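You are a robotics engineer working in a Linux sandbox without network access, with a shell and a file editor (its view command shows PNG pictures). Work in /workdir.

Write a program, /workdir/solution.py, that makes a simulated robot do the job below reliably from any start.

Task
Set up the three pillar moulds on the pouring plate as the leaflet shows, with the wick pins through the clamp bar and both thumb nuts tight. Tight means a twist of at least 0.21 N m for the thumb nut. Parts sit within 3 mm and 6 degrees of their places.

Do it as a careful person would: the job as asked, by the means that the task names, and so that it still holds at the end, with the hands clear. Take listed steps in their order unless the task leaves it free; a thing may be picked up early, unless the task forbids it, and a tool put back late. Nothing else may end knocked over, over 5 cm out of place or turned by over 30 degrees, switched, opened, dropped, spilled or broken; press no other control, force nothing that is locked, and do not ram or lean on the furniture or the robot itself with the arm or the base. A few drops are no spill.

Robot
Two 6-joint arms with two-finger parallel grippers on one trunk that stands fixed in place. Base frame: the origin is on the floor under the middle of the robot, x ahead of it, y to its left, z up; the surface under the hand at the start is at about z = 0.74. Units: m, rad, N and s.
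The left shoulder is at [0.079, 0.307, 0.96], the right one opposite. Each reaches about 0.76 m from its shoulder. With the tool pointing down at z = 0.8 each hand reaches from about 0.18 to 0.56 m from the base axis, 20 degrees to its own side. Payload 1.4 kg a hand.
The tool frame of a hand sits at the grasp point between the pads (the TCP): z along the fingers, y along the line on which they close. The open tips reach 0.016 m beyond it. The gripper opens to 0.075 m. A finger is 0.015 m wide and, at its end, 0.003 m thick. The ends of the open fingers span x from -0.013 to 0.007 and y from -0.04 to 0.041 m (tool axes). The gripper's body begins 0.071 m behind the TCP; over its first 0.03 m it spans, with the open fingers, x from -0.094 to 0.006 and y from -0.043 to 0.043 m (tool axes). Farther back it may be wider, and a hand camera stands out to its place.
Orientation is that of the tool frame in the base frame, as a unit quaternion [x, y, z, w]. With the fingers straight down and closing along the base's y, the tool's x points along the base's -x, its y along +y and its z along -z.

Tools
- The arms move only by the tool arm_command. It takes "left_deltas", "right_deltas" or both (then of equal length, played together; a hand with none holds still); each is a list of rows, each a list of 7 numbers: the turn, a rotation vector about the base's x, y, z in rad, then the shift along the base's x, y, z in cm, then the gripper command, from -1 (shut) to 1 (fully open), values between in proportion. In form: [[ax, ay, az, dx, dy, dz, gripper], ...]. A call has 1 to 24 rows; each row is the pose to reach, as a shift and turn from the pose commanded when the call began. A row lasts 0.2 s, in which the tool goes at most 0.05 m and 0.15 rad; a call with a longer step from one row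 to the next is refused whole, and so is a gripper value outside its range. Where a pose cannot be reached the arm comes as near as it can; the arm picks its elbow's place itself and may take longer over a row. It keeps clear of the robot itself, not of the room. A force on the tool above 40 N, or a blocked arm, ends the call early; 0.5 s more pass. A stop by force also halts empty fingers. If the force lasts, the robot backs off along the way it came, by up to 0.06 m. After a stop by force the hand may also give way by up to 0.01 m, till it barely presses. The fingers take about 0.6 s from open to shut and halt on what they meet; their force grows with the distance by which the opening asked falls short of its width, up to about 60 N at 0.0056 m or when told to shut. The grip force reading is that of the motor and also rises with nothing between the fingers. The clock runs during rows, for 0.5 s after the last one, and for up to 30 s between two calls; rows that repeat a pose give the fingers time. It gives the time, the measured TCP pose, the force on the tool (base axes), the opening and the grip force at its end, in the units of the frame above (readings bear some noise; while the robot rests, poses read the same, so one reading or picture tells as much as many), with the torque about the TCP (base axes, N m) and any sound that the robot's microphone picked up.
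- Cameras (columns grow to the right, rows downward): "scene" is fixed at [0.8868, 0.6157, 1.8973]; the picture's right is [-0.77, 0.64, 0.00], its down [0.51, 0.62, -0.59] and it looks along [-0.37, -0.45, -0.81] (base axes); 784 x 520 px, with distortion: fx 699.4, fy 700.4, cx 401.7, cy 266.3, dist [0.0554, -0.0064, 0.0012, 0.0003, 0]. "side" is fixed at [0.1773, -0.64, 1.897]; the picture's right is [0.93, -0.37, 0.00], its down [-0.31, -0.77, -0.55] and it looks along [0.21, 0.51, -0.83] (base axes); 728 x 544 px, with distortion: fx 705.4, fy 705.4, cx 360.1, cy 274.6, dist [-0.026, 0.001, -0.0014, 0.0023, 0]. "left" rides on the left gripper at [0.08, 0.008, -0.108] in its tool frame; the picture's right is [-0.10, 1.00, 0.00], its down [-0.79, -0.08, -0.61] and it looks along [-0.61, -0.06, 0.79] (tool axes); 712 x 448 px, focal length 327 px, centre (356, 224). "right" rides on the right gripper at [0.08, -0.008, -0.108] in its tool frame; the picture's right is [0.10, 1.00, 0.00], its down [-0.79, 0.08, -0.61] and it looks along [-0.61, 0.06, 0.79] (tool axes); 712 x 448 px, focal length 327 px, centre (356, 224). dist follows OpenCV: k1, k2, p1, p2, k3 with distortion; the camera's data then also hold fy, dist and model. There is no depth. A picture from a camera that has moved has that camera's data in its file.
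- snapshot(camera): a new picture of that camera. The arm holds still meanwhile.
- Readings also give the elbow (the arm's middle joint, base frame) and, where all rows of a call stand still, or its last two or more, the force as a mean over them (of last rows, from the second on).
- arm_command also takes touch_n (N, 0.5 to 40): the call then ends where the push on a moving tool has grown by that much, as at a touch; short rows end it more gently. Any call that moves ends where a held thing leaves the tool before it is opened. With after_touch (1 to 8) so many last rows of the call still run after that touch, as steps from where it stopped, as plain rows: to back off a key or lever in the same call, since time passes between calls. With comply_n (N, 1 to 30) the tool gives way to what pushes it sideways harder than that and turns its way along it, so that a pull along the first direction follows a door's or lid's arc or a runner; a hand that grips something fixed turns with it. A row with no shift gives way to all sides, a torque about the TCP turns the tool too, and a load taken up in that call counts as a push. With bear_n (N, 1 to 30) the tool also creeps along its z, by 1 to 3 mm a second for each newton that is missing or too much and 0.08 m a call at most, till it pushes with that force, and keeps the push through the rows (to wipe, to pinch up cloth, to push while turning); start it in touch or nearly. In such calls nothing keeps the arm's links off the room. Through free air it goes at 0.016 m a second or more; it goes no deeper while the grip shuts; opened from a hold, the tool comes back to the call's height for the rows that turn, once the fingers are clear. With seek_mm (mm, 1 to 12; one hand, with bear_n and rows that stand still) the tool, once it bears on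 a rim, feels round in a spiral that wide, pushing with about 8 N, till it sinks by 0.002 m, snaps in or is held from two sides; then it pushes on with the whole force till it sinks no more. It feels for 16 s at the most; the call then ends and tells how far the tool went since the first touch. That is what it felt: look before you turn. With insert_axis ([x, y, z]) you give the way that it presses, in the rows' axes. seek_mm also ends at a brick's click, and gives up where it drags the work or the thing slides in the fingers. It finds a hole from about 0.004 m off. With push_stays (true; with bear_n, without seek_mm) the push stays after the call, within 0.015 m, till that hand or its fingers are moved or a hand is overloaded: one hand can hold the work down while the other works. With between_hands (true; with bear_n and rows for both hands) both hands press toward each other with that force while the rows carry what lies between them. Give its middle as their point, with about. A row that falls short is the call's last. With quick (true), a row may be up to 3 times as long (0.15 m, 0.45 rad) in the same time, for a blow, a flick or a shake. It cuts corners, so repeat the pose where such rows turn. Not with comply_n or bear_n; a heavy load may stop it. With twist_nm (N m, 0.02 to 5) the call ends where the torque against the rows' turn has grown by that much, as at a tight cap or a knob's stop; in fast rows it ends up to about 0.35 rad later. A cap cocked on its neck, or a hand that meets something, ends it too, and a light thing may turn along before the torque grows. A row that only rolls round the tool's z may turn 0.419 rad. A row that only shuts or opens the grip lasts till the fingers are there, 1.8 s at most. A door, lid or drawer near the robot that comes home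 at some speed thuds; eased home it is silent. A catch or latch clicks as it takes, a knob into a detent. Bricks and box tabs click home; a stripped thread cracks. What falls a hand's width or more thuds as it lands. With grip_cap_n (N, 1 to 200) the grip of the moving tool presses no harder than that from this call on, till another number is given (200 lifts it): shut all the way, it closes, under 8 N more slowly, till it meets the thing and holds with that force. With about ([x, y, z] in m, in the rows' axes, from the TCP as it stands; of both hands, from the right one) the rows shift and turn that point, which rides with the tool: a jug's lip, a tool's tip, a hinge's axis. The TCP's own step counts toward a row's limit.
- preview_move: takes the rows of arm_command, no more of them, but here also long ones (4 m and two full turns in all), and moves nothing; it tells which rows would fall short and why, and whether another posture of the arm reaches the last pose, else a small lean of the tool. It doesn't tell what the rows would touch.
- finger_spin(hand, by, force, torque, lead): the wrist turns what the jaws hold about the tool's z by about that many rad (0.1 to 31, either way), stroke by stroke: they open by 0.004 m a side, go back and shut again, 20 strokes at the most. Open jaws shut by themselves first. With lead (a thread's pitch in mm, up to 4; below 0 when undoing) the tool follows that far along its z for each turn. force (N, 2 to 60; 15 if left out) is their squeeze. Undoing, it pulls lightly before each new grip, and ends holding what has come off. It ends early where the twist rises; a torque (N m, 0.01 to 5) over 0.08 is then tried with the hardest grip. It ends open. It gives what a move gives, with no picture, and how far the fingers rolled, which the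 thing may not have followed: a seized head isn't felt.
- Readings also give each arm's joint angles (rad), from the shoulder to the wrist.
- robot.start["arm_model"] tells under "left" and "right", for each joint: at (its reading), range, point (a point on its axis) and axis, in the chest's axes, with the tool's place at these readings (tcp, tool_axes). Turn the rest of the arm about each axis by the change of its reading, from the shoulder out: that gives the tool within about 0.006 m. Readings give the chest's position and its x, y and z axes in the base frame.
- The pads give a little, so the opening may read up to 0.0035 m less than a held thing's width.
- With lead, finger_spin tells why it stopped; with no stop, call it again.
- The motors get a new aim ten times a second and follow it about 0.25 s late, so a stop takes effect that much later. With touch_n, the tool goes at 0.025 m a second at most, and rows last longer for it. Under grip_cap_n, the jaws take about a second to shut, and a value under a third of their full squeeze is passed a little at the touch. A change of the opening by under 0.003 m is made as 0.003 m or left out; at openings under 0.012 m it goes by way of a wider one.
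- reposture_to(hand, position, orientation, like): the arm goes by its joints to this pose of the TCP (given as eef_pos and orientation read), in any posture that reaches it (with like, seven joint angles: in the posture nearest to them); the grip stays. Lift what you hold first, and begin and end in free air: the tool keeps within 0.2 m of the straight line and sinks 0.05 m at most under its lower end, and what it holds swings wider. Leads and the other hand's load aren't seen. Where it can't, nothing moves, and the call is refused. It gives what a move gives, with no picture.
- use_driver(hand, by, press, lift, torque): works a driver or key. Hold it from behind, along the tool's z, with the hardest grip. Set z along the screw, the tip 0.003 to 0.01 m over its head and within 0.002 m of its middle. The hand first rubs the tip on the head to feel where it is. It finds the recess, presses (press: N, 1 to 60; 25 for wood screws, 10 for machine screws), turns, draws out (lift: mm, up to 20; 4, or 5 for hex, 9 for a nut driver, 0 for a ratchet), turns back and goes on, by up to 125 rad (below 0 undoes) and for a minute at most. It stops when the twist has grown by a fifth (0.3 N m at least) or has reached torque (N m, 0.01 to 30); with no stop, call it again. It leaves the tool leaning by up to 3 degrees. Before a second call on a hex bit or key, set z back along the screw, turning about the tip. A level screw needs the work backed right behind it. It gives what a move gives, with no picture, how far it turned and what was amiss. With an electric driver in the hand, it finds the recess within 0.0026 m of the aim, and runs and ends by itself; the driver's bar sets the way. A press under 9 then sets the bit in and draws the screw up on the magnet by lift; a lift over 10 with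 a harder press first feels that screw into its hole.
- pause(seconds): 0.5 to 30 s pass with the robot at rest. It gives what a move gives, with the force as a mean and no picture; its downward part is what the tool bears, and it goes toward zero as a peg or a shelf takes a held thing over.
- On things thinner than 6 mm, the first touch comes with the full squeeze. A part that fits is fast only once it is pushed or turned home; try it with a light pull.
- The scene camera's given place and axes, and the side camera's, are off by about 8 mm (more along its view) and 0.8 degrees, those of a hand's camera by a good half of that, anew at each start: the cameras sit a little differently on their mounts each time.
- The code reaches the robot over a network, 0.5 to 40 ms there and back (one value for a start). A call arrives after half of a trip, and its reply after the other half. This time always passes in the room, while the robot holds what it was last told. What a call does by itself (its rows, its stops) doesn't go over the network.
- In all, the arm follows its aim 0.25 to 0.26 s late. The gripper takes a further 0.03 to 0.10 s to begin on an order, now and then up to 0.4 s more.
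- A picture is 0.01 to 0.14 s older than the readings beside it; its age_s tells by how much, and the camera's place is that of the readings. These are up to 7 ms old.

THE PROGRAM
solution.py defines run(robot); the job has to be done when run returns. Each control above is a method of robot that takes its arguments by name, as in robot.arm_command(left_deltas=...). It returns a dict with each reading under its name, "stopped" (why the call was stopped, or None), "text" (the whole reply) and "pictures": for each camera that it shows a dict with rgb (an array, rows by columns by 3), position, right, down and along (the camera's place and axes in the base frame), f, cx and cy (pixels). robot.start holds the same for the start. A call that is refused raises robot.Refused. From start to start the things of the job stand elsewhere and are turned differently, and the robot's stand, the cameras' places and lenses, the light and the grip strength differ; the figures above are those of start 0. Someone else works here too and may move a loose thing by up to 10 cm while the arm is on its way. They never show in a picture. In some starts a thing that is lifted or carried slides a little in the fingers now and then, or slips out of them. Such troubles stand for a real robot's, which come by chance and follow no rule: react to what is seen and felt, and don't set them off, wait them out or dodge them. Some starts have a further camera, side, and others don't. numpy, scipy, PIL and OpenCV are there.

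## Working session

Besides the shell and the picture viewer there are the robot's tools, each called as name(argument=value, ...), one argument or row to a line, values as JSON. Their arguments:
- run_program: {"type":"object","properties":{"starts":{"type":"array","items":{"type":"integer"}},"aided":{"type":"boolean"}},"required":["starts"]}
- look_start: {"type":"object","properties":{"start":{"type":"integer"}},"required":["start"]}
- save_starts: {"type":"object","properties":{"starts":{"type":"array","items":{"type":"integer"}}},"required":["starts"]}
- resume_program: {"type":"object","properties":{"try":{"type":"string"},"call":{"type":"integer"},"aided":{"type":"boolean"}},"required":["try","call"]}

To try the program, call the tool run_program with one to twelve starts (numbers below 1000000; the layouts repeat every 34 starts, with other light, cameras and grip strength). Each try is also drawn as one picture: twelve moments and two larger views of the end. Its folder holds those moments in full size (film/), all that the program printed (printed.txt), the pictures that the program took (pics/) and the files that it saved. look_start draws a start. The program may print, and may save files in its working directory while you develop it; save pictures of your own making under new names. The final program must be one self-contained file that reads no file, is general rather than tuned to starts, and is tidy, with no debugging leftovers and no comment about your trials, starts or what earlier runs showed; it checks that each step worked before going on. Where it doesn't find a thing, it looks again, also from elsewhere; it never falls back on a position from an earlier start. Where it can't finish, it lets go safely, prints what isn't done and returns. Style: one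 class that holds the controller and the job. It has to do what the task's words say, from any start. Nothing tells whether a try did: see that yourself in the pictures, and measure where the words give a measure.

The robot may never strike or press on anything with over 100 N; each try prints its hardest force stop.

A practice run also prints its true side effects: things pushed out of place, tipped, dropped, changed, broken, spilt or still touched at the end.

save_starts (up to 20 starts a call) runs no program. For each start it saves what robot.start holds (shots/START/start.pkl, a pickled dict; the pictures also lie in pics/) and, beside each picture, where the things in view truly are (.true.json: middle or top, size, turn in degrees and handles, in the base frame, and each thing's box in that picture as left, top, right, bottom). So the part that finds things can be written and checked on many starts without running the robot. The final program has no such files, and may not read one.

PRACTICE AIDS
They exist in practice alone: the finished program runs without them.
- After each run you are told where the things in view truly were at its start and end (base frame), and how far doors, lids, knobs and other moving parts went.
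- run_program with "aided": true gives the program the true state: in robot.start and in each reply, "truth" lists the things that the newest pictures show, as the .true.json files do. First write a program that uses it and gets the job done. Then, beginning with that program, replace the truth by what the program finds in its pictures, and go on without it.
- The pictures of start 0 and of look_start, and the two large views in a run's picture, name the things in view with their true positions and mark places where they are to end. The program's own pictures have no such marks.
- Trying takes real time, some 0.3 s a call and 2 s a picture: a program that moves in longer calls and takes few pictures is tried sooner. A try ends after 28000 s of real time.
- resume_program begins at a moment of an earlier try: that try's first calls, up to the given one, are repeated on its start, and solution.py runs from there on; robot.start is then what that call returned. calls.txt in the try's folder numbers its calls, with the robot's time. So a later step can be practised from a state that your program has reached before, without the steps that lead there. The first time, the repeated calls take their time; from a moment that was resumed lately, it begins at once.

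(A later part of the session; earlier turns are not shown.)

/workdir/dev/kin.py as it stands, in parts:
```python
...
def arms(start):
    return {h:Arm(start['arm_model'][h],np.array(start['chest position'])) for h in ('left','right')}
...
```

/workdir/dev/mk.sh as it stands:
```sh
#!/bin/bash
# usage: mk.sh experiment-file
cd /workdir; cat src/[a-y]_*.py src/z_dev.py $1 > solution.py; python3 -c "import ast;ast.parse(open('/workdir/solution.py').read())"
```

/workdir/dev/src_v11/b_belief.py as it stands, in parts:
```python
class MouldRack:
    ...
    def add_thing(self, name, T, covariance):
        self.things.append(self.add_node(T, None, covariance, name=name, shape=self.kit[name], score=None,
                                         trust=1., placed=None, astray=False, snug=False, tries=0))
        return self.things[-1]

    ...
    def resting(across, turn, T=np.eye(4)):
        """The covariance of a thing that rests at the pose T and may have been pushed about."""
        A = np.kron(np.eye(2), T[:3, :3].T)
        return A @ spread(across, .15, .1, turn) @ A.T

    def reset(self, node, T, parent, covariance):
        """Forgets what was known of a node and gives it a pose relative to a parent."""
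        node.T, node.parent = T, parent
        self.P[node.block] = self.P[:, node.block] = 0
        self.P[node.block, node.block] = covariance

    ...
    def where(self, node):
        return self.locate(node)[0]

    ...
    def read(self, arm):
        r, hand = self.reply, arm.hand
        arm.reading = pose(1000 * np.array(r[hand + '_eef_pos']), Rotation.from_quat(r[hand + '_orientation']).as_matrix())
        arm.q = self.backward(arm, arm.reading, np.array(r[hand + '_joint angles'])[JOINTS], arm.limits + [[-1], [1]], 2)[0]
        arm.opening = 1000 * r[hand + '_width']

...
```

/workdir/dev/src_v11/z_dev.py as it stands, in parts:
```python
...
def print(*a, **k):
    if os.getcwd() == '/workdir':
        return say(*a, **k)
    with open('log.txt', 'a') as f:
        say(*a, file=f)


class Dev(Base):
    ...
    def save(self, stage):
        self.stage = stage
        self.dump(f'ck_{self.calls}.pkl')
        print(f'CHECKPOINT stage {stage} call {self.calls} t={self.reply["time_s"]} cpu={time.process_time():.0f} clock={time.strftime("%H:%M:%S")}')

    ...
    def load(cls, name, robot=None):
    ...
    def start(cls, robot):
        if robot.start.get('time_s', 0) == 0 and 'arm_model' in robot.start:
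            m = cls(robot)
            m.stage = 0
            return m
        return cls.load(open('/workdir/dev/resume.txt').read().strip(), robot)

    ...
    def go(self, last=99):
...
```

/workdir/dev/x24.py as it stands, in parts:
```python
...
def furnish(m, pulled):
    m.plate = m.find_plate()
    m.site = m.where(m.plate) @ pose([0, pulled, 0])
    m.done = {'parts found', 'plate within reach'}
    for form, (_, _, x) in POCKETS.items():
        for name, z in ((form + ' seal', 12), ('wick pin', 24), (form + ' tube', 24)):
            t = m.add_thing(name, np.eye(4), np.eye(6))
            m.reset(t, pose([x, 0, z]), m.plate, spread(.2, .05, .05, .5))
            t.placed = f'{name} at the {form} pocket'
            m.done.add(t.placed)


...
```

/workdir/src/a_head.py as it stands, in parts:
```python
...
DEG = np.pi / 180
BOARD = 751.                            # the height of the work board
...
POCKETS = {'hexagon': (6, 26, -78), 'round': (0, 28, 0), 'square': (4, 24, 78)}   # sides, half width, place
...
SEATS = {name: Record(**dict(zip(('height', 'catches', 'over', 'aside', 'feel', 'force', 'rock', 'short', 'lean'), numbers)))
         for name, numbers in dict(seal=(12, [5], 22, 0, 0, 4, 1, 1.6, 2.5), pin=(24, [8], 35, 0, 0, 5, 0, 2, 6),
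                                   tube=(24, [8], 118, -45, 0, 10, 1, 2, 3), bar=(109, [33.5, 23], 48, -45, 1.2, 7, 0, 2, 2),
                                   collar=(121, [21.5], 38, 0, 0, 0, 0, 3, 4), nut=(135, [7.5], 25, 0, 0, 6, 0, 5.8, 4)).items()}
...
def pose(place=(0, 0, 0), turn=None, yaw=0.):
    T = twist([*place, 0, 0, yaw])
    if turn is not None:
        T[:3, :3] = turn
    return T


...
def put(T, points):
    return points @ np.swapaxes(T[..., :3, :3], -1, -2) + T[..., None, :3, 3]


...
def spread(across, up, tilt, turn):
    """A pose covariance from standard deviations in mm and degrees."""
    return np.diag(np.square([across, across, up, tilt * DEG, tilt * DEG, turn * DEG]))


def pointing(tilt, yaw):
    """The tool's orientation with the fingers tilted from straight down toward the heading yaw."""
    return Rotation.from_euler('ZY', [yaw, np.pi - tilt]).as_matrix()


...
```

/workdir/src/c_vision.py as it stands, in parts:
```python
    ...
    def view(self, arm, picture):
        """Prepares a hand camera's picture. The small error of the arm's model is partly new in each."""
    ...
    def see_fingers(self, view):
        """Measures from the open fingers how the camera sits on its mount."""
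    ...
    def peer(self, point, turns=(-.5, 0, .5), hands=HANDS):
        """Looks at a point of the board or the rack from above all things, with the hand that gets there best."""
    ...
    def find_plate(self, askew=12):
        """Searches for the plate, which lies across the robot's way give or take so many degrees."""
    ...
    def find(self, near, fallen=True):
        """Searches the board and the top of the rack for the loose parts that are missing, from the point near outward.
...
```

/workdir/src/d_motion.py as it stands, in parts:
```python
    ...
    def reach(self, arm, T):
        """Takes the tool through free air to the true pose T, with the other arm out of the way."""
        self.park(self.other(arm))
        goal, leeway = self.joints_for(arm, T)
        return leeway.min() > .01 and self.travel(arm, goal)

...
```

```bash
cd /workdir && python3 - <<'E'
s=open('dev/x24.py').read()
s=s.replace("    m.plate = m.find_plate()\n","    m.plate = m.add_thing('plate', pose([514, 146, BOARD], yaw=-91 * DEG), m.resting(12, 3))\n")
open('dev/x24.py','w').write(s)
E
sed -n 1,160p src/b_belief.py; dev/mk.sh dev/x24.py; tail -30 runs/074_start176/printed.txt 2>/dev/null | cut -c1-250
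```

```text
class MouldRack:
    """The controller and the job."""

    def __init__(self, robot):
        self.robot, self.reply = robot, robot.start
        self.kit = kit()
        self.P = np.zeros((0, 0))
        self.nodes, self.things = [], []
        self.arms = {hand: self.make_arm(hand) for hand in HANDS}
        self.plate = self.site = None
        self.lost, self.strayed, self.done = [], set(), set()
        self.shaken = self.checked = False      # whether the rack needs a check, and has had one in this step
        self.dice, self.mishaps = np.random.default_rng(0), 0

    # ---- The filter: a tree of uncertain poses ----

    def add_node(self, T, parent, covariance, **facts):
        n = len(self.P)
        self.P = np.pad(self.P, (0, 6))
        self.P[n:, n:] = covariance
        self.nodes.append(Record(T=T, parent=parent, block=slice(n, n + 6), **facts))
        return self.nodes[-1]

    def add_thing(self, name, T, covariance):
        self.things.append(self.add_node(T, None, covariance, name=name, shape=self.kit[name], score=None,
                                         trust=1., placed=None, astray=False, snug=False, tries=0))
        return self.things[-1]

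    def forget(self, thing):
        """Marks a thing that has left its place to be searched for."""
        W = self.where(thing)
        if thing is self.plate:
            self.reset(thing, upright(W), None, self.resting(10, 5))
            thing.astray = True
        else:
            self.things = [t for t in self.things if t is not thing]
            self.lost.append(W[:3, 3])
        self.strayed.add(thing.name)

    @staticmethod
    def resting(across, turn, T=np.eye(4)):
        """The covariance of a thing that rests at the pose T and may have been pushed about."""
        A = np.kron(np.eye(2), T[:3, :3].T)
        return A @ spread(across, .15, .1, turn) @ A.T

    def reset(self, node, T, parent, covariance):
        """Forgets what was known of a node and gives it a pose relative to a parent."""
        node.T, node.parent = T, parent
        self.P[node.block] = self.P[:, node.block] = 0
        self.P[node.block, node.block] = covariance

    def locate(self, node):
        """A node's pose in the base frame, and how it changes in its own axes with the filter's state."""
        J = np.zeros((6, len(self.P)))
        if node is None:
            return np.eye(4), J
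        T, J = self.locate(node.parent)
        if hasattr(node, 'hand'):
            arm = self.arms[node.hand]
            F, rates = self.forward(arm, arm.q + arm.offset.T)
            link = inv(arm.foot) @ F
            T, J = T @ link, adjoint(inv(link)) @ J
            J[:, arm.offset.block] = np.kron(np.eye(2), F[:3, :3].T) @ rates
        J = adjoint(inv(node.T)) @ J
        J[:, node.block] += np.eye(6)
        return T @ node.T, J

    def where(self, node):
        return self.locate(node)[0]

    def correct(self, G, H, pull):
        """A Kalman update by a measurement of G x with information H and information vector pull."""
        K = self.P @ G.T @ inv(np.eye(6) + H @ G @ self.P @ G.T)
        x = K @ pull
        self.P -= K @ H @ G @ self.P
        self.P = (self.P + self.P.T) / 2
        for node in self.nodes:
            node.T = node.T + x[node.block] if node.T.ndim == 1 else node.T @ twist(x[node.block])

    # ---- The arms ----

    def make_arm(self, hand):
        spec, chest = self.reply['arm_model'][hand], 1000 * np.array(self.reply['chest position'])
        points = 1000 * np.array(spec['point'])[JOINTS] + chest
        axes = np.array(spec['axis'])[JOINTS]
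        axes /= np.linalg.norm(axes, axis=1)[:, None]
        screws = np.zeros((6, 4, 4))
        for K, axis, point in zip(screws, axes, points):
            K[:3, :3], K[:3, 3] = skew(axis), np.cross(point, axis)
        tool = pose(1000 * np.array(spec['tcp']) + chest, Rotation.from_matrix(np.transpose(spec['tool_axes'])).as_matrix())
        arm = Record(hand=hand, points=points, axes=axes, screws=screws, zero=np.array(spec['at'])[JOINTS], zero_tool=tool,
                     limits=np.array(spec['range'])[JOINTS].T, foot=pose(points[0]), grip=OPEN, load=None, held=0.,
                     mounted=False, adrift=False, clarity=.6, fits=0, sag=np.zeros(6), friction=FRICTION.copy())
        arm.limits[0, 2] = .4       # the elbow never comes straight
        self.read(arm)
        arm.aim = arm.seen_at = arm.reading
        picture = self.reply['pictures'][hand]
        camera = pose(1000 * np.array(picture['position']), Rotation.from_matrix(
            np.c_[picture['right'], picture['down'], picture['along']]).as_matrix())
        arm.offset = self.add_node(np.zeros(6), None, np.diag(np.square([.7, .8, .8, 1.8, 1.8, 1.8])) * DEG ** 2)
        arm.base = self.add_node(arm.foot, None, spread(6, 4, .5, .5))
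        arm.tool = self.add_node(np.eye(4), arm.base, spread(.5, .5, .12, .12), hand=hand)
        arm.camera = self.add_node(inv(arm.reading) @ camera, arm.tool, spread(4, 6, .6, .4))
        return arm

    def other(self, arm):
        return self.arms[HANDS[arm.hand == 'left']]

    def read(self, arm):
        r, hand = self.reply, arm.hand
        arm.reading = pose(1000 * np.array(r[hand + '_eef_pos']), Rotation.from_quat(r[hand + '_orientation']).as_matrix())
        arm.q = self.backward(arm, arm.reading, np.array(r[hand + '_joint angles'])[JOINTS], arm.limits + [[-1], [1]], 2)[0]
        arm.opening = 1000 * r[hand + '_width']

    @staticmethod
    def forward(arm, q):
        """The tool's pose for joint angles q, and its rates of shift and turn for each joint."""
        T, points, axes = np.tile(np.eye(4), q.shape[:-1] + (1, 1)), [], []
        for i, K in enumerate(arm.screws):
            points.append(T[..., :3, :3] @ arm.points[i] + T[..., :3, 3])
            axes.append(T[..., :3, :3] @ arm.axes[i])
            angle = (q[..., i] - arm.zero[i])[..., None, None]
            T = T @ (np.eye(4) + np.sin(angle) * K + (1 - np.cos(angle)) * (K @ K))
        T = T @ arm.zero_tool
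        points, axes = np.stack(points, -2), np.stack(axes, -2)
        return T, np.swapaxes(np.concatenate([np.cross(axes, T[..., None, :3, 3] - points), axes], -1), -1, -2)

    def backward(self, arm, T, q, limits, rounds):
        """Joint angles for poses T, from the guess q on, and by how much they miss."""
        weight = np.array([1, 1, 1, 200, 200, 200.])
        for _ in range(rounds):
            F, rates = self.forward(arm, q)
            J = rates * weight[:, None]
            step = np.linalg.solve(np.swapaxes(J, -1, -2) @ J + 10 * np.eye(6),
                                   np.swapaxes(J, -1, -2) @ (gap(F, T) * weight)[..., None])[..., 0]
            q = np.clip(q + step / np.maximum(1, np.abs(step).max(-1, keepdims=True) / .5), *limits)
        return q, np.linalg.norm(gap(self.forward(arm, q)[0], T) * weight, axis=-1)

    def true_pose(self, arm, q):
        """Where the tool truly is at joint readings q."""
        return arm.base.T @ inv(arm.foot) @ self.forward(arm, q + arm.offset.T)[0] @ arm.tool.T

    def joints_for(self, arm, T, guess=None):
        """The joint readings at which the tool truly is at T, and the joints' leeway there, which is 0 out of reach.

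        The limits hold both for the readings and for the joints' true angles.
        """
        rounds = 6
        if guess is None:
            out = T[..., :2, 3] - arm.points[0, :2]
            guess = [0, .4, 1.5, .8, 1.57, 0] + np.arctan2(out[..., 1:], out[..., :1]) * np.eye(6)[0] * arm.axes[0, 2]
            rounds = 14
        ideal = arm.foot @ inv(arm.base.T) @ T @ inv(arm.tool.T)
        q, miss = self.backward(arm, ideal, guess + arm.offset.T, arm.limits + arm.offset.T, rounds)
        true, short = self.backward(arm, T, q, arm.limits, 5)
        both = np.stack([q - arm.offset.T, true])
        return both[0], np.minimum(both - arm.limits[0], arm.limits[1] - both).min(0) * (np.maximum(miss, short) < 1)[..., None]

Stopped, as no clamp bar is to be seen. Not done: clamp bar on; collar on the left stud; collar on the right stud; thumb nut on the left stud; thumb nut on the right stud; left nut run down; right nut run down; left nut tight; right nut tight; left n
```

resume_program(
  try="074_start176",
  call=308,
  aided=true,
)

```text
start 176: the program ran to its end; ended at 652 s after 61 calls; force stops 0; side effects: none; picture: runs/080_start176/film.png
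truly, at the start (base frame, m): pouring plate middle [0.55, 0.145, 0.822], turned -92.0 degrees; hexagon seal middle [0.497, 0.377, 0.761], turned -92.0 degrees; wick pin middle [0.6, 0.464, 0.805], turned -92.0 degrees; hexagon mould tube middle [0.384, -0.08, 0.793], turned -92.0 degrees; round seal middle [0.397, 0.38, 0.761], turned -92.0 degrees; wick pin middle [0.5, 0.467, 0.805], turned -92.0 degrees; round mould tube middle [0.584, -0.086, 0.793], turned -92.0 degrees; square seal middle [0.597, 0.374, 0.761], turned -92.0 degrees; wick pin middle [0.4, 0.47, 0.805], turned -92.0 degrees; square mould tube middle [0.484, -0.083, 0.793], turned -92.0 degrees; clamp bar middle [0.418, 0.151, 0.757], turned -103.0 degrees; nylon collar middle [0.381, -0.17, 0.755], turned -92.0 degrees; nylon collar middle [0.446, -0.172, 0.755], turned -92.0 degrees; thumb nut middle [0.516, -0.174, 0.758], turned -92.0 degrees; thumb nut middle [0.586, -0.176, 0.758], turned -92.0 degrees; pillar mould work board middle [0.49, 0.147, 0.745], turned -92.0 degrees
truly, at the end (base frame, m): pouring plate middle [0.514, 0.146, 0.822], turned -91.0 degrees; hexagon seal middle [0.516, 0.225, 0.773], turned -152.0 degrees; wick pin middle [0.511, 0.069, 0.829], turned -142.0 degrees; hexagon mould tube middle [0.516, 0.225, 0.817], turned -92.0 degrees; round seal middle [0.513, 0.146, 0.773], turned 152.0 degrees; wick pin middle [0.513, 0.146, 0.829], turned -124.0 degrees; round mould tube middle [0.512, 0.146, 0.817], turned -75.0 degrees; square seal middle [0.511, 0.069, 0.773], turned -92.0 degrees; wick pin middle [0.516, 0.224, 0.829], turned 140.0 degrees; square mould tube middle [0.511, 0.069, 0.817], turned -92.0 degrees; clamp bar middle [0.513, 0.147, 0.866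], turned -92.0 degrees; nylon collar middle [0.381, -0.17, 0.755], turned -92.0 degrees; nylon collar middle [0.446, -0.172, 0.755], turned -92.0 degrees; thumb nut middle [0.516, -0.174, 0.758], turned -92.0 degrees; thumb nut middle [0.586, -0.176, 0.758], turned -92.0 degrees
```

```bash
cd /workdir && grep -v "^  look\|    off" runs/080_start176/log.txt | cut -c1-230 | head -60
```

```text
  ANCHOR 1
  ANCHOR 5
  finds [('collar', 0.7, [457.0, -171.0]), ('thumb nut', 0.65, [527.0, -170.0]), ('thumb nut', 0.64, [597.0, -169.0])] 4
  fallen [] 4
  finds [('collar', 0.72, [390.0, -170.0])] 5
  fallen [] 5
CHECKPOINT stage 11 call 11 t=545.8 cpu=5 clock=09:26:30
  finds [] 7
  fallen [('clamp bar', 0.68, [4.0, -116.0, 11.0], 89), ('clamp bar', 0.68, [5.0, -116.0, 11.0], 90), ('clamp bar', 0.68, [6.0, -117.0, 12.0], 89), ('clamp bar', 0.67, [3.0, -116.0, 10.0], 90)] 15
  confirmed clamp bar 89
   cmp clamp bar [431.9 142.8 766.3] [-6.1  2.8  4.3] 90.9 -91.0 tilt 90 rel [  4.9 -76.1  11. ]
STEP 11 clamp bar on
 grasp clamp bar 1.1 left -29
  jaws 11.5 49.9
   cmp clamp bar [422.3 144.5 757. ] [-4.7  4.5 -0. ] 89.3 -92.0 tilt 0 rel [  6.4 -87.    6. ]
 grasp clamp bar 2.8 left 20
  jaws 21.4 49.9
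   cmp clamp bar [509.5 153.5 866.4] [-3.5  6.5  0.4] -89.9 -92.0 tilt 0 rel [ -1.  -1. 115.]
CHECKPOINT stage 12 call 59 t=643.3 cpu=25 clock=09:29:08
let go None 651.9
```

View /workdir/runs/080_start176/film.png

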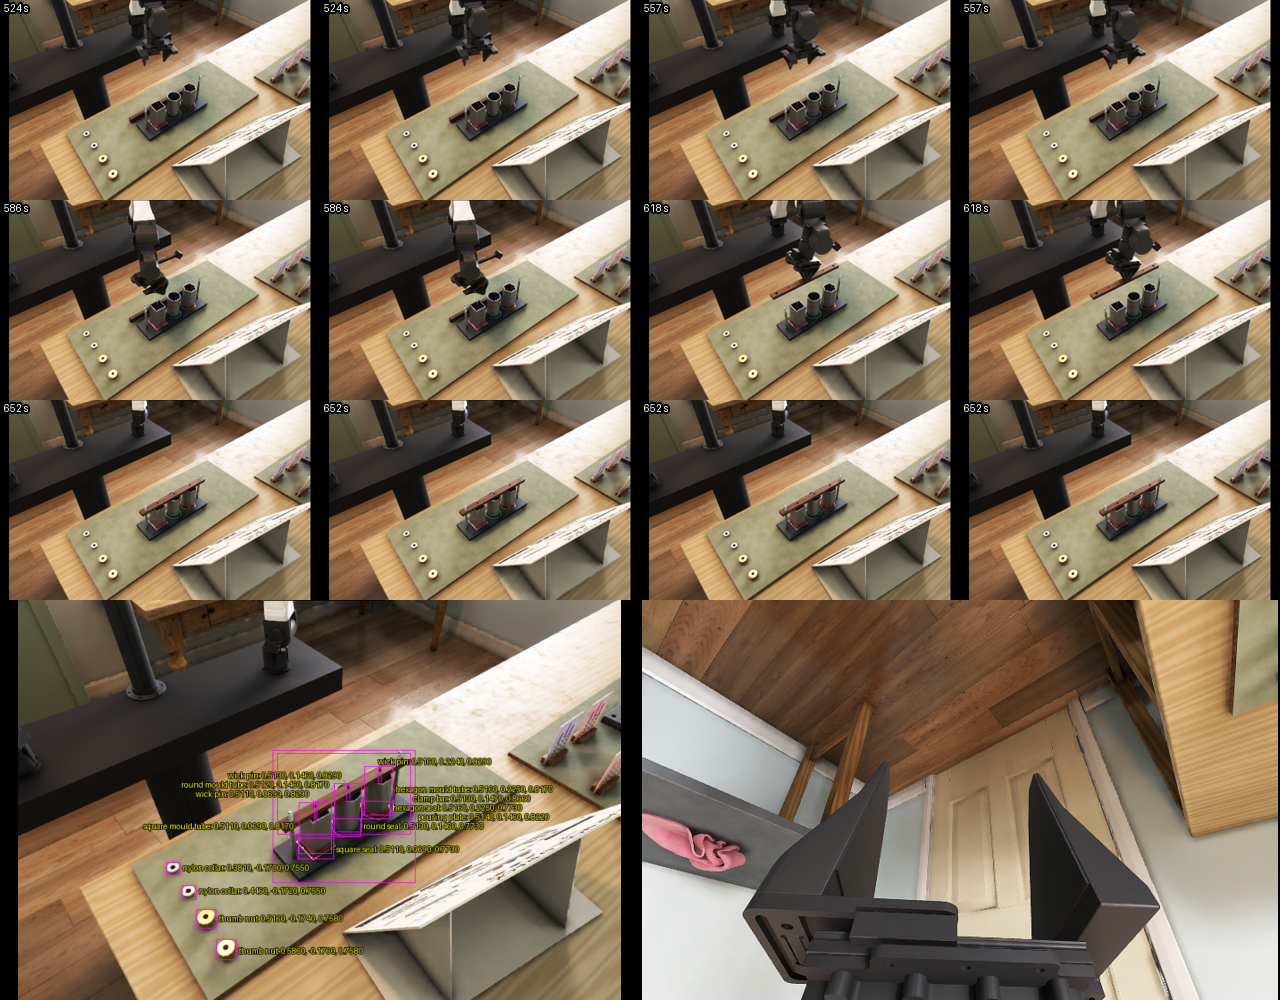

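```bash
cd /workdir && sed -n 285,345p runs/074_start181/calls.txt | cut -c1-170; cat runs/074_start181/printed.txt | cut -c1-400; ls runs/074_start181; cat src/d_motion.py
```

```text
285 497.0 s arm_command
286 497.1 s snapshot
287 498.0 s arm_command
288 498.8 s arm_command
289 500.5 s arm_command
290 501.8 s arm_command
291 503.2 s arm_command
292 503.2 s snapshot
293 504.1 s arm_command
294 504.9 s arm_command
295 505.7 s arm_command
296 507.4 s arm_command
297 508.8 s arm_command
298 512.7 s arm_command
299 516.1 s arm_command
300 516.1 s snapshot
301 518.3 s arm_command
302 519.8 s arm_command
303 520.6 s arm_command
304 521.5 s arm_command
305 523.4 s arm_command
306 523.5 s snapshot
307 528.4 s arm_command
308 528.4 s snapshot
309 532.4 s arm_command
310 535.5 s arm_command
311 535.5 s snapshot
312 537.2 s arm_command
313 537.3 s snapshot
314 538.2 s arm_command
315 539.0 s arm_command
316 539.7 s arm_command
317 541.2 s arm_command
318 542.6 s arm_command
319 547.9 s arm_command
320 552.6 s arm_command
321 556.2 s arm_command
322 558.5 s arm_command
323 559.3 s reposture_to
324 564.9 s arm_command
325 569.9 s arm_command
Stopped, as it found no way there; nothing moved. Not done: collar on the left stud; collar on the right stud; thumb nut on the left stud; thumb nut on the right stud; left nut run down; right nut run down; left nut tight; right nut tight; left nut checked
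The hands are not clear, as it found no way there; nothing moved.
calls.txt
film
film.png
pics
printed.txt
solution.py

    # ---- Moving ----

    def command(self, arm, aims, **options):
        """One call with commanded poses as its rows. Returns whether the arm got through them all."""
        steps = gap(arm.aim, aims)
        rows = np.c_[steps[:, 3:], steps[:, :3] / 10, np.full(len(steps), 2 * arm.grip / OPEN - 1)]
        self.reply = self.robot.arm_command(**{arm.hand + '_deltas': rows.tolist()}, **options)
        stop = self.reply['stopped'] or ''
        short = any('reach' in key for key in self.reply)
        arm.aim, arm.adrift = aims[-1], arm.adrift or short
        for each in self.arms.values():
            self.read(each)
            if stop:
                each.aim, each.adrift = each.reading, True
        for each in self.arms.values():
            if each.load is not None and (each.opening < .6 * each.held or each is arm and 'left the tool' in stop and not self.holds(arm)):
                thing, each.load = each.load, None
                self.forget(thing)
                self.shaken = True
                raise RuntimeError(f'the {thing.name} slipped out of the fingers')
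        require(not stop or 'torque grew' in stop, f'the {arm.hand} arm was stopped')
        return not stop and not short

    def holds(self, arm):
        self.study(self.view(arm, self.picture(arm)))
        return seen(arm.load)

    def play(self, arm, aims, **options):
        """Plays commanded poses, in as many rows and calls as they take."""
        rows, last = [], arm.aim
        for aim in aims:
            step = gap(last, aim)
            count = 1 + int(max(np.linalg.norm(step[:3]) / 48, np.linalg.norm(step[3:]) / .145) / (3 if 'quick' in options else 1))
            rows += [moved(last, step * (i + 1) / count) for i in range(count)]
            last = aim
        return all(self.command(arm, chunk, **options) for chunk in np.array_split(np.array(rows), (len(rows) + 23) // 24))

    def drive(self, arm, path, free=True, wrench=np.zeros(6), **options):
        """Leads the joints along a path, with each command ahead of its joint by the joint's friction.

        free: nothing is touched on the way, so that what is missing at the end tells of the arm's lag.
        wrench: the force and torque (N, N mm) that the tool is to exert at the end.
        """
        commands, sense, last = [], np.zeros(6), arm.q
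        extra = wrench @ self.forward(arm, path[-1])[1] / 1000 / STIFFNESS
        for i, q in enumerate(path):
            sense = np.where(np.abs(q - last) > 7e-4, np.sign(q - last), sense)
            commands.append(q + arm.sag + sense * arm.friction + extra * min(1, (i + 1) / min(len(path), 4)))
            last = q
        aims = self.forward(arm, np.clip(commands + commands[-1:] * (len(path) > 2), *arm.limits))[0]
        done = self.play(arm, aims, **options)
        if done and free:
            arm.sag = np.clip(arm.sag + .35 * (last - arm.q), -.06, .06)
            arm.friction = np.clip(arm.friction + .06 * sense * (last - arm.q), FRICTION / 3, FRICTION * 2)
        return done

    def glide(self, arm, T, pace=15, **options):
        """Moves the tool straight to the true pose T, by so many mm a row."""
        now = self.where(arm.tool)
        step = gap(now, T)
        count = 1 + int(max(np.linalg.norm(step[:3]) / pace, np.linalg.norm(step[3:]) / .08))
        path, leeway = self.joints_for(arm, np.array([moved(now, step * (i + 1) / count) for i in range(count)]), arm.q)
        return leeway[-1].min() > .01 and self.drive(arm, path, **options)

    def settle(self, arm, T, points, across, up=2.):
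        """Brings the tool to T, so that the given points of the tool frame are off by less than across and up."""
        for attempt in range(14):
            off = put(self.where(arm.tool), points) - put(T, points)
            if max(np.linalg.norm(off[:, :2], axis=1).max() / across, np.abs(off[:, 2]).max() / up) < 1 + attempt / 8:
                return True
            if not self.glide(arm, T):
                break
        return False

    def press(self, arm, T, point, force, rock=0.):
        """Leans on a point of the tool frame straight down with a force, and rocks it round the vertical, as the tool is held at T."""
        pivot, push = pose(put(T, point[None])[0]), np.array([0, 0, -force])
        yaws = rock * np.array([0, 0, 0, 0] + ([1, 1, 1, 0, -1, -1, -1, 0] * 2 if rock else []))
        path = self.joints_for(arm, np.array([pivot @ pose(yaw=yaw) @ inv(pivot) @ T for yaw in yaws]), arm.q)[0]
        return self.drive(arm, path, free=False, wrench=np.r_[push, np.cross(T[:3, :3] @ point, push)])

    def jaws(self, arm, opening, **options):
        arm.grip = min(opening, OPEN)
        self.play(arm, [arm.aim] * 2, **options)

    def surroundings(self, skip):
        """All that a hand has to keep clear of, as convex bodies and as points."""
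        things = [(t.shape, self.where(t)) for t in self.things if t is not skip]
        bodies = [carried(W, body) for shape, W in things for body, _ in shape.bodies] + [np.array([[0, 0, 1, BOARD]]), TRUNK]
        bodies += [carried(arm.foot, prism(8, 38, -70, 180)) for arm in self.arms.values()]     # the shoulders
        if self.site is not None:
            bodies.append(carried(self.site, LEAFLET))
        return Record(bodies=bodies, cloud=np.vstack([put(W, shape.cloud) for shape, W in things] + [np.zeros((1, 3))]))

    @staticmethod
    def room(poses, opening, load, around):
        """How far a hand and its load stay from the surroundings at each tool pose."""
        hand = gripper(round(opening))
        bodies, cloud = [faces + [0, 0, 0, 3 * (i > 3)] for i, faces in enumerate(hand.faces)], hand.cloud
        if load is not None:
            bodies += [carried(load.T, body) for body, _ in load.shape.bodies]
            cloud = np.vstack([cloud, put(load.T, load.shape.cloud)])
        middle, reach = (cloud.max(0) + cloud.min(0)) / 2, np.ptp(cloud, axis=0) / 2 + 35
        near = (points[(np.abs(points - middle) < reach).all(1)] for points in (put(inv(T), around.cloud) for T in poses))
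        return np.minimum(apart(bodies, near), apart(around.bodies, (put(T, cloud) for T in poses)))

    def lane(self, arm, goal, around):
        """The curve of joint angles that keeps a held part low and over bare board, where a fall does it the least harm."""
        load = arm.load
        first, last = self.true_pose(arm, np.array([arm.q, goal])) @ load.T
        ends = np.array([first[:3, 3], last[:3, 3]])

        def carrying(points):
            far = np.linalg.norm(points[:, None] - ends, axis=2)
            share = far[:, :1] / far.sum(1, keepdims=True)
            return twist(np.c_[points, share * gap(first, last)[3:]]) @ pose(turn=first[:3, :3]) @ inv(load.T), share

        grid = put(self.site, np.mgrid[-360:361:20, -180:61:20, 28:189:20].reshape(3, -1).T)
        detour = np.linalg.norm(grid[:, None, :2] - ends[:, :2], axis=2).sum(1) - np.linalg.norm(ends[0] - ends[1])
        points = np.vstack([ends, grid[detour < 160]])
        poses, share = carrying(points)
        able = self.joints_for(arm, poses, arm.q + share * (goal - arm.q))[1].min(1) > .03
        room = np.zeros(len(points))
        room[able] = self.room(poses[able], arm.opening, load, around)
        harm = sum(~self.vacant(points, load.shape.width / 2 + margin) for margin in (0, 12, 30))
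        harm += np.abs(put(inv(self.site), points)[:, 1] + 70) > 80
        cost = (1 + ((points[:, 2] - BOARD) / 50) ** 2) * (1 + harm) + 2e4 * np.exp(-np.maximum(room, 0) / 2.5)
        tree = KDTree(points)
        onward, nodes = dijkstra(tree.sparse_distance_matrix(tree, 36).multiply(cost), indices=1, return_predecessors=True)[1], [0]
        while onward[nodes[-1]] >= 0:
            nodes.append(onward[nodes[-1]])
        points = np.vstack([points[nodes], ends[1]])
        steps = np.linalg.norm(np.diff(points, axis=0), axis=1)
        poses, share = carrying(gaussian_filter1d(resample(points, steps, np.arange(-30, steps.sum() + 35, 5) / steps.sum()), 2, 0)[::2])
        return self.joints_for(arm, poses, arm.q + share * (goal - arm.q))[0]

    def curves(self, arm, goal, around):
        """Curves of joint angles to the goal, each with the room it needs and its pace: the lane for a load, then ever higher arches."""
        lane = None if arm.load is None else self.lane(arm, goal, around)
        if lane is not None and np.abs(np.diff(lane, axis=0)).max(initial=0) < .3:      # the joints can follow it without a jump
            yield lane, 11, 18
        ends, s = np.array([arm.q, goal]), np.linspace(0, 1, 41)[:, None]
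        weights, poses = [1, 3, 3, 1] * s ** np.arange(4) * (1 - s) ** np.arange(3, -1, -1), self.true_pose(arm, ends)
        folded = np.c_[ends[:, :1], np.tile([-.1, 1.4, 1.3], (2, 1)), ends[:, 4:]]
        raised = self.joints_for(arm, shifted(poses @ pose([0, 0, -20]), [0, 0, 60]), ends)[0]
        for up in (.28 * (folded - ends), raised - ends):
            for first, second in sorted(np.ndindex(6, 6), key=lambda pair: sum(pair) + max(pair)):
                yield np.clip(weights @ [arm.q, arm.q + first * up[0], goal + second * up[1], goal], *arm.limits), 20, 26

    def route(self, arm, goal):
        """The joint angles, row by row, of the first curve that leads clear of all things to the goal."""
        around, best = self.surroundings(arm.load), (-np.inf, None)
        around.bodies += [carried(self.where(self.other(arm).tool), faces + [0, 0, 0, 20]) for faces in gripper(OPEN).faces]
        for curve, margin, pace in self.curves(arm, goal, around):
            poses = self.true_pose(arm, curve)
            steps = np.linalg.norm(gap(poses[:-1], poses[1:]) * [1, 1, 1, 300, 300, 300], axis=1)
            length = np.r_[0, np.cumsum(steps)]
            room = self.room(poses, max(arm.grip, arm.opening), arm.load, around)
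            need = np.minimum(margin, np.minimum(room[0] + .15 * length, room[-1] + .15 * (length[-1] - length)) - 2)
            spare = (room - need).min() if room.min() > min(3, room[0] - .5, room[-1] - .5) else -np.inf
            if spare > best[0]:
                t = np.linspace(0, 1, 4 + int(length[-1] / pace))[1:]
                best = spare, resample(curve, steps, t * t * (3 - 2 * t))
            if spare > 0:
                break
        return best[1]

    def anchor(self, arm):
        """Commands an arm to where it is, since a stop or a row that fell short leaves its commanded pose unknown.

        Close to the robot's body that is refused, and the reading has to serve till the arm is farther out.
        """
        arm.aim, arm.sag = arm.reading, np.zeros(6)
        with suppress(self.robot.Refused):
            self.reply = self.robot.reposture_to(hand=arm.hand, position=(arm.aim[:3, 3] / 1000).tolist(),
                                                 orientation=Rotation.from_matrix(arm.aim[:3, :3]).as_quat().tolist(),
                                                 like=self.reply[arm.hand + '_joint angles'])
            self.read(arm)
            arm.adrift = False

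    def travel(self, arm, goal):
        """Takes an arm through free air to joint angles."""
        if arm.adrift:
            self.anchor(arm)
        path = self.route(arm, goal)
        return path is not None and self.drive(arm, path)

    def reach(self, arm, T):
        """Takes the tool through free air to the true pose T, with the other arm out of the way."""
        self.park(self.other(arm))
        goal, leeway = self.joints_for(arm, T)
        return leeway.min() > .01 and self.travel(arm, goal)

    def park(self, arm):
        goal = np.array([-.7, -.1, 1.7, 1.35, 1.57, 0])
        return np.abs(arm.q - goal).max() < .1 or self.travel(arm, goal)
```

```bash
cd /workdir && cat src/e_plan.py; python3 - <<'E'
import json,glob
f=sorted(glob.glob('/workdir/shots/181/pics/*scene*.true.json'))
print(f)
for x in json.load(open(f[0])) if isinstance(json.load(open(f[0])),list) else json.load(open(f[0])).get('things',[]):
    print(x['name'],x.get('centre'),x.get('yaw'))
E
```

```text
    # ---- Planning ----

    def strain(self, arm, poses):
        """How awkward tool poses are for an arm; infinite where it can't take them."""
        q, leeway = self.joints_for(arm, poses)
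        cost = np.exp(-leeway / .15).sum(-1) + .08 * q[..., 5] ** 2 + .4 * (q[..., 4] - np.pi / 2) ** 2
        hand = put(self.forward(arm, q)[0], gripper(OPEN).cloud)
        clear = (hand @ TRUNK[:, :3].T - TRUNK[:, 3]).max(-1).min(-1)
        return np.where((leeway.min(-1) > (.06 if arm.load is None else .03)) & (clear > 6), cost + np.exp(-np.abs(clear) / 10), np.inf)

    def stance(self, arm, thing, W, link, rise, opening, margin=.3):
        """The best way for a hand to stand at a part's pose W: its cost, and the turn of the part that goes with it.

        link: the tool's pose in the part's frame. The hand also has to get rise above that and to back away, with a margin.
        At the part itself the fingers may graze what is near, if they hold it already or after mishaps.
        """
        turns = alike(thing.shape)
        turns = turns[(W @ turns @ link)[:, 2, 2] < -.25]       # the fingers point downward
        if not len(turns):
            return np.inf, None
        at = W @ turns @ link
        poses = np.array([at, shifted(at, [0, 0, rise]), at @ pose([0, 0, -BACK / 2]), at @ pose([0, 0, -BACK])])
        costs, best = self.strain(arm, poses.reshape(-1, 4, 4)).reshape(4, -1).max(0), (np.inf, None)
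        around = self.surroundings(thing)
        for k in np.argsort(costs):
            if costs[k] >= best[0]:
                break
            room = self.room(poses[:, k], opening, None, around)
            if room[0] > (.3 - min(self.mishaps, 2.3) if arm.load is None else -2) and room[1:].min() > margin:
                best = min(best, (costs[k] + .1 * max(0, 8 - room.min()), turns[k]), key=lambda b: b[0])
        return best

    def setting(self, arm, W, rise):
        """The turn with which the held part is best set down at the pose W, or None where it cannot be."""
        return self.stance(arm, arm.load, W, inv(arm.load.T), rise, arm.load.shape.width + 6)[1]

    def grips(self, thing, source, tilts=TILTS, spare=18):
        """The ways in which a hand can take a part at a pose, the best first; after repeated mishaps, in a shuffled order."""
        shape, grips = thing.shape, []
        opening = min(shape.width + (8 if shape.soft else spare), OPEN)
        for tilt, hold, arm in product(tilts, shape.holds, self.arms.values()):
            link = hold @ grip(shape, tilt)
            cost, turn = self.stance(arm, thing, source, link, 20, opening)
            if turn is not None and apart(gripper(opening).faces, [put(inv(link), shape.cloud)]) > 1:
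                cost += 2 * abs(tilt) + np.hypot(hold[0, 3], hold[2, 3]) / 50 + self.dice.uniform(0, max(self.mishaps - 1, 0))
                grips.append(Record(cost=cost, arm=arm, link=link, turn=turn, opening=opening))
        return sorted(grips, key=lambda each: each.cost)

    def plan(self, thing, grips, goal, rise, margin=.3):
        """The best of the grips with which a part can also be set down at a pose."""
        best = Record(cost=np.inf)
        for each in grips:
            if each.cost < best.cost:
                cost = each.cost + self.stance(each.arm, thing, goal, each.link, rise, thing.shape.width + 6, margin)[0]
                best = Record(**{**vars(each), 'cost': cost}) if cost < best.cost else best
        return best

    def spots(self, thing, near):
        """Poses on the board where a part would have room, the nearest to a point first; at last, leaning toward the robot."""
        shape, places = thing.shape, put(self.site, np.mgrid[-330:331:30, -180:61:30, :1].reshape(3, -1).T) * [1, 1, 0] + [0, 0, BOARD]
        yaws = np.array([180, 150, 210, 120, 240, 90, 270, 0]) * DEG
        stages = [([lying(shape, yaw, lean, np.pi / 2) for yaw in yaws], 12) for lean in shape.stages]
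        for rests, margin in ([pose(yaw=heading(self.site))], 30), *stages:
            for place, rest in product(places[np.argsort(np.linalg.norm(places - near, axis=1))], rests):
                cloud = put(shifted(rest, place), shape.cloud)
                if self.vacant(cloud, margin, thing).all() and np.abs(put(inv(self.site), cloud)[:, 0]).max() < 360:
                    yield shifted(rest, place)

    def swing(self, point):
        """The hand, its grip and the clockwise run of headings with which a nut at a point is best turned."""
        best = Record(value=-np.inf)
        for arm in self.arms.values():
            yaws = np.arctan2(*(point - arm.points[0])[1::-1]) - np.arange(-20, 21) * STEP
            for tilt in TILTS:
                link = grip(self.kit['thumb nut'], tilt)
                poses = np.array([pose(point, yaw=yaw) @ link for yaw in yaws])
                costs = np.maximum(self.strain(arm, poses), self.strain(arm, poses @ pose([0, 0, -30])))
                for count in (4, 8, 12, 16, 20):
                    worst = np.lib.stride_tricks.sliding_window_view(costs, count + 1).max(1)
                    value = 1.5 * np.log(count) - worst.min() - 2 * tilt
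                    if value > best.value:
                        best = Record(value=value, arm=arm, link=link, yaws=yaws[worst.argmin():][:count + 1])
        return best
['/workdir/shots/181/pics/000_scene.true.json']
pouring plate [0.413, 0.242, 0.822] -92.0
hexagon seal [0.36, 0.474, 0.761] -92.0
wick pin [0.463, 0.56, 0.805] -92.0
hexagon mould tube [0.245, 0.017, 0.793] -92.0
round seal [0.261, 0.477, 0.761] -92.0
wick pin [0.363, 0.564, 0.805] -92.0
round mould tube [0.445, 0.011, 0.793] -92.0
square seal [0.46, 0.47, 0.761] -92.0
wick pin [0.264, 0.567, 0.805] -92.0
square mould tube [0.345, 0.014, 0.793] -92.0
clamp bar [0.263, 0.247, 0.757] -92.0
nylon collar [0.242, -0.073, 0.755] -92.0
nylon collar [0.307, -0.075, 0.755] -92.0
thumb nut [0.377, -0.077, 0.758] -92.0
thumb nut [0.447, -0.08, 0.758] -92.0
pillar mould work board [0.353, 0.244, 0.745] -92.0
```

```bash
cd /workdir && rm -f dev/dump && cat > dev/x25.py <<'E'


def rebuild(robot, start):
    first = pickle.load(open(f'/workdir/shots/{start}/start.pkl', 'rb'))
    m = Dev(Record(start=first))
    for arm in m.arms.values():
        arm.mounted = m.see_fingers(m.view(arm, first['pictures'][arm.hand]))
    m.robot, m.reply, m.stage = robot, robot.start, 0
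    for arm in m.arms.values():
        m.read(arm)
        arm.aim, arm.adrift = arm.reading, True
    return m


def furnish(m):
    m.plate = m.add_thing('plate', pose([413, 242, BOARD], yaw=-92 * DEG), m.resting(12, 3))
    m.site = m.where(m.plate)
    m.done = {'parts found', 'plate within reach'}
    for form, (_, _, x) in POCKETS.items():
        for name, z in ((form + ' seal', 12), ('wick pin', 24), (form + ' tube', 24)):
            t = m.add_thing(name, np.eye(4), np.eye(6))
            m.reset(t, pose([x, 0, z]), m.plate, spread(.2, .05, .05, .5))
            t.placed = f'{name} at the {form} pocket'
            m.done.add(t.placed)
    t = m.add_thing('clamp bar', np.eye(4), np.eye(6))
    m.reset(t, pose([0, 0, SEATS['bar'].height]), m.plate, spread(.2, .05, .05, .5))
    t.placed = 'clamp bar on'
    m.done.add(t.placed)


def run(robot):
    m = rebuild(robot, 181)
    furnish(m)
    arm = m.arms['left']
    print('state', arm.q, arm.reading[:3, 3], arm.opening)
    if arm.opening < 30:
        # the hand still holds the collar: only test that the arm gets away from the shoulder
        arm.grip = 0
        for k in range(3):
            try:
                print('reach', m.reach(arm, pose([400, 100, 960], pointing(.2, -.4))), arm.adrift, arm.q, arm.reading[:3, 3])
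            except Exception as e:
                print('EXC', repr(e))
        return
    m.peer(m.where(m.plate)[:3, 3])
    m.find(put(m.site, np.array([[300, -120, 0.]]))[0], fallen=False)
    m.save(12)
    m.go(13)
E
dev/mk.sh dev/x25.py
```

```text
(no output)
```

resume_program(
  try="074_start181",
  call=325,
  aided=true,
)

```text
start 181: the program ran to its end; ended at 577 s after 5 calls; force stops 0; side effects: mr collar1 is still touched; picture: runs/081_start181/film.png
truly, at the start (base frame, m): pouring plate middle [0.413, 0.242, 0.822], turned -92.0 degrees; hexagon seal middle [0.36, 0.474, 0.761], turned -92.0 degrees; wick pin middle [0.463, 0.56, 0.805], turned -92.0 degrees; hexagon mould tube middle [0.245, 0.017, 0.793], turned -92.0 degrees; round seal middle [0.261, 0.477, 0.761], turned -92.0 degrees; wick pin middle [0.363, 0.564, 0.805], turned -92.0 degrees; round mould tube middle [0.445, 0.011, 0.793], turned -92.0 degrees; square seal middle [0.46, 0.47, 0.761], turned -92.0 degrees; wick pin middle [0.264, 0.567, 0.805], turned -92.0 degrees; square mould tube middle [0.345, 0.014, 0.793], turned -92.0 degrees; clamp bar middle [0.263, 0.247, 0.757], turned -92.0 degrees; nylon collar middle [0.242, -0.073, 0.755], turned -92.0 degrees; nylon collar middle [0.307, -0.075, 0.755], turned -92.0 degrees; thumb nut middle [0.377, -0.077, 0.758], turned -92.0 degrees; thumb nut middle [0.447, -0.08, 0.758], turned -92.0 degrees; pillar mould work board middle [0.353, 0.244, 0.745], turned -92.0 degrees
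truly, at the end (base frame, m): pouring plate middle [0.413, 0.242, 0.822], turned -92.0 degrees; hexagon seal middle [0.416, 0.32, 0.773], turned -152.0 degrees; wick pin middle [0.41, 0.164, 0.829], turned -97.0 degrees; hexagon mould tube middle [0.416, 0.32, 0.817], turned -93.0 degrees; round seal middle [0.413, 0.241, 0.773], turned -98.0 degrees; wick pin middle [0.413, 0.242, 0.829], turned -147.0 degrees; round mould tube middle [0.412, 0.241, 0.817], turned -5.0 degrees; square seal middle [0.411, 0.164, 0.773], turned -92.0 degrees; wick pin middle [0.415, 0.32, 0.829], turned -171.0 degrees; square mould tube middle [0.41, 0.164, 0.817], turned 177.0 degrees; clamp bar middle [0.413, 0.241, 0.866], turned -92.0 degrees; nylon collar middle [0.417, 0.449, 0.755], turned -19.0 degrees; nylon collar middle [0.399, 0.099, 0.949], turned -11.0 degrees; thumb nut middle [0.377, -0.077, 0.758], turned -92.0 degrees; thumb nut middle [0.447, -0.08, 0.758], turned -92.0 degrees; pillar mould work board middle [0.353, 0.244, 0.745], turned -92.0 degrees
```

```bash
cd /workdir && cat runs/081_start181/log.txt | cut -c1-230 | head -30; tail -7 runs/081_start181/calls.txt
```

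```text
state [-0.01 -0.25  2.37  1.05  1.58 -0.12] [205.5 308.2 900.1] 20.400000000000002
  ANCHOR 1
reach True True [0.53 0.47 1.3  1.17 1.6  0.13] [402.2 100.3 960.7]
  ANCHOR 3
reach True False [0.53 0.46 1.33 1.16 1.6  0.13] [398.8  99.7 958.6]
reach True False [0.53 0.46 1.31 1.17 1.59 0.12] [401.  100.1 960.9]
323 559.3 s reposture_to
324 564.9 s arm_command
325 569.9 s arm_command
326 573.8 s arm_command
327 574.5 s reposture_to
328 575.9 s arm_command
329 577.2 s arm_command
```

resume_program(
  try="074_start181",
  call=308,
  aided=true,
)

```text
start 181: the program ran to its end; ended at 667 s after 74 calls; force stops 0; side effects: none; picture: runs/082_start181/film.png
truly, at the start (base frame, m): pouring plate middle [0.413, 0.242, 0.822], turned -92.0 degrees; hexagon seal middle [0.36, 0.474, 0.761], turned -92.0 degrees; wick pin middle [0.463, 0.56, 0.805], turned -92.0 degrees; hexagon mould tube middle [0.245, 0.017, 0.793], turned -92.0 degrees; round seal middle [0.261, 0.477, 0.761], turned -92.0 degrees; wick pin middle [0.363, 0.564, 0.805], turned -92.0 degrees; round mould tube middle [0.445, 0.011, 0.793], turned -92.0 degrees; square seal middle [0.46, 0.47, 0.761], turned -92.0 degrees; wick pin middle [0.264, 0.567, 0.805], turned -92.0 degrees; square mould tube middle [0.345, 0.014, 0.793], turned -92.0 degrees; clamp bar middle [0.263, 0.247, 0.757], turned -92.0 degrees; nylon collar middle [0.242, -0.073, 0.755], turned -92.0 degrees; nylon collar middle [0.307, -0.075, 0.755], turned -92.0 degrees; thumb nut middle [0.377, -0.077, 0.758], turned -92.0 degrees; thumb nut middle [0.447, -0.08, 0.758], turned -92.0 degrees; pillar mould work board middle [0.353, 0.244, 0.745], turned -92.0 degrees
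truly, at the end (base frame, m): pouring plate middle [0.413, 0.242, 0.822], turned -92.0 degrees; hexagon seal middle [0.416, 0.32, 0.773], turned -152.0 degrees; wick pin middle [0.41, 0.164, 0.829], turned -97.0 degrees; hexagon mould tube middle [0.416, 0.32, 0.817], turned -93.0 degrees; round seal middle [0.413, 0.241, 0.773], turned -98.0 degrees; wick pin middle [0.413, 0.242, 0.829], turned -147.0 degrees; round mould tube middle [0.412, 0.241, 0.817], turned -5.0 degrees; square seal middle [0.411, 0.164, 0.773], turned -92.0 degrees; wick pin middle [0.415, 0.32, 0.829], turned -171.0 degrees; square mould tube middle [0.41, 0.164, 0.817], turned 177.0 degrees; clamp bar middle [0.413, 0.241, 0.866], turned -92.0 degrees; nylon collar middle [0.408, 0.111, 0.876], turned -125.0 degrees; nylon collar middle [0.418, 0.372, 0.876], turned 103.0 degrees; thumb nut middle [0.377, -0.077, 0.758], turned -92.0 degrees; thumb nut middle [0.447, -0.08, 0.758], turned -92.0 degrees; pillar mould work board middle [0.353, 0.244, 0.745], turned -92.0 degrees
```

```bash
cd /workdir && grep -v "^  look\|    off" runs/082_start181/log.txt | cut -c1-200 | head -24; cat src/[a-y]_*.py > solution.py && python3 -c "import ast;ast.parse(open('solution.py').read())" && awk 'length>140' solution.py | wc -l && wc -l solution.py && grep -n "print(\|open(\|pickle\|truth" solution.py; python3 -m pyflakes solution.py 2>&1 | head; (time OMP_NUM_THREADS=1 timeout 500 python3 dev/fake.py 1 7) 2>&1 | tail -12 | cut -c1-200; cp -r src dev/src_v12; cp solution.py dev/clean_083.py
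```

```text
state [ 0.18  0.46  1.29  1.39  1.56 -0.25] [403.2 246.1 972. ] 75.0
  ANCHOR 1
  ANCHOR 5
  finds [('collar', 0.7, [304.0, -75.0]), ('thumb nut', 0.68, [443.0, -80.0]), ('thumb nut', 0.67, [374.0, -77.0])] 5
  fallen [] 5
  finds [] 5
  fallen [] 5
  finds [] 6
  fallen [] 6
  finds [] 7
  fallen [] 7
  finds [] 7
  fallen [] 7
  finds [] 8
  fallen [] 8
  finds [('collar', 0.69, [419.0, 448.0])] 10
  fallen [] 10
CHECKPOINT stage 12 call 22 t=578.3 cpu=10 clock=09:46:02
STEP 12 collar on the left stud
 grasp collar 1.7 left 0
  jaws 20.4 38.9
   cmp collar [418.5 370.4 877.1] [ 0.5 -1.6  1.1] 87.5 103.0 tilt 0 rel [-130.1   -0.8  125. ]
CHECKPOINT stage 13 call 45 t=617.9 cpu=13 clock=09:46:47
STEP 13 collar on the right stud
0
1667 solution.py
1660:            print(f'Stopped, as {trouble}. Not done:', '; '.join(what for what, _ in self.steps()))
1663:            print(f'The hands are not clear, as {trouble}.')
python3.13: No module named pyflakes
1 [558. 180.] pull 60 calls 342 t 674.8 cpu 34 ppL0 rsL0 hsL0 ssL20 wpL0 wpL10 wpL30 htL10 stL30 rtL40 cbL0 ccL20 ccL30 tnL40 tnR30 ~L10/150 ~L30/120 ~L10/150 ~L30/120 ~L10/150
7 [458.  67.] pull 0 calls 337 t 710.5 cpu 29 rsL0 hsL0 ssL10 wpL0 wpL10 wpL20 htL20 stR30 rtR30 cbL10 ccL30 ccR10 tnL50 tnR20 ~L0/150 ~R10/150 ~L0/150 ~R10/150 ~L0/150

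real	1m3.706s
user	1m3.005s
sys	0m0.207s
```

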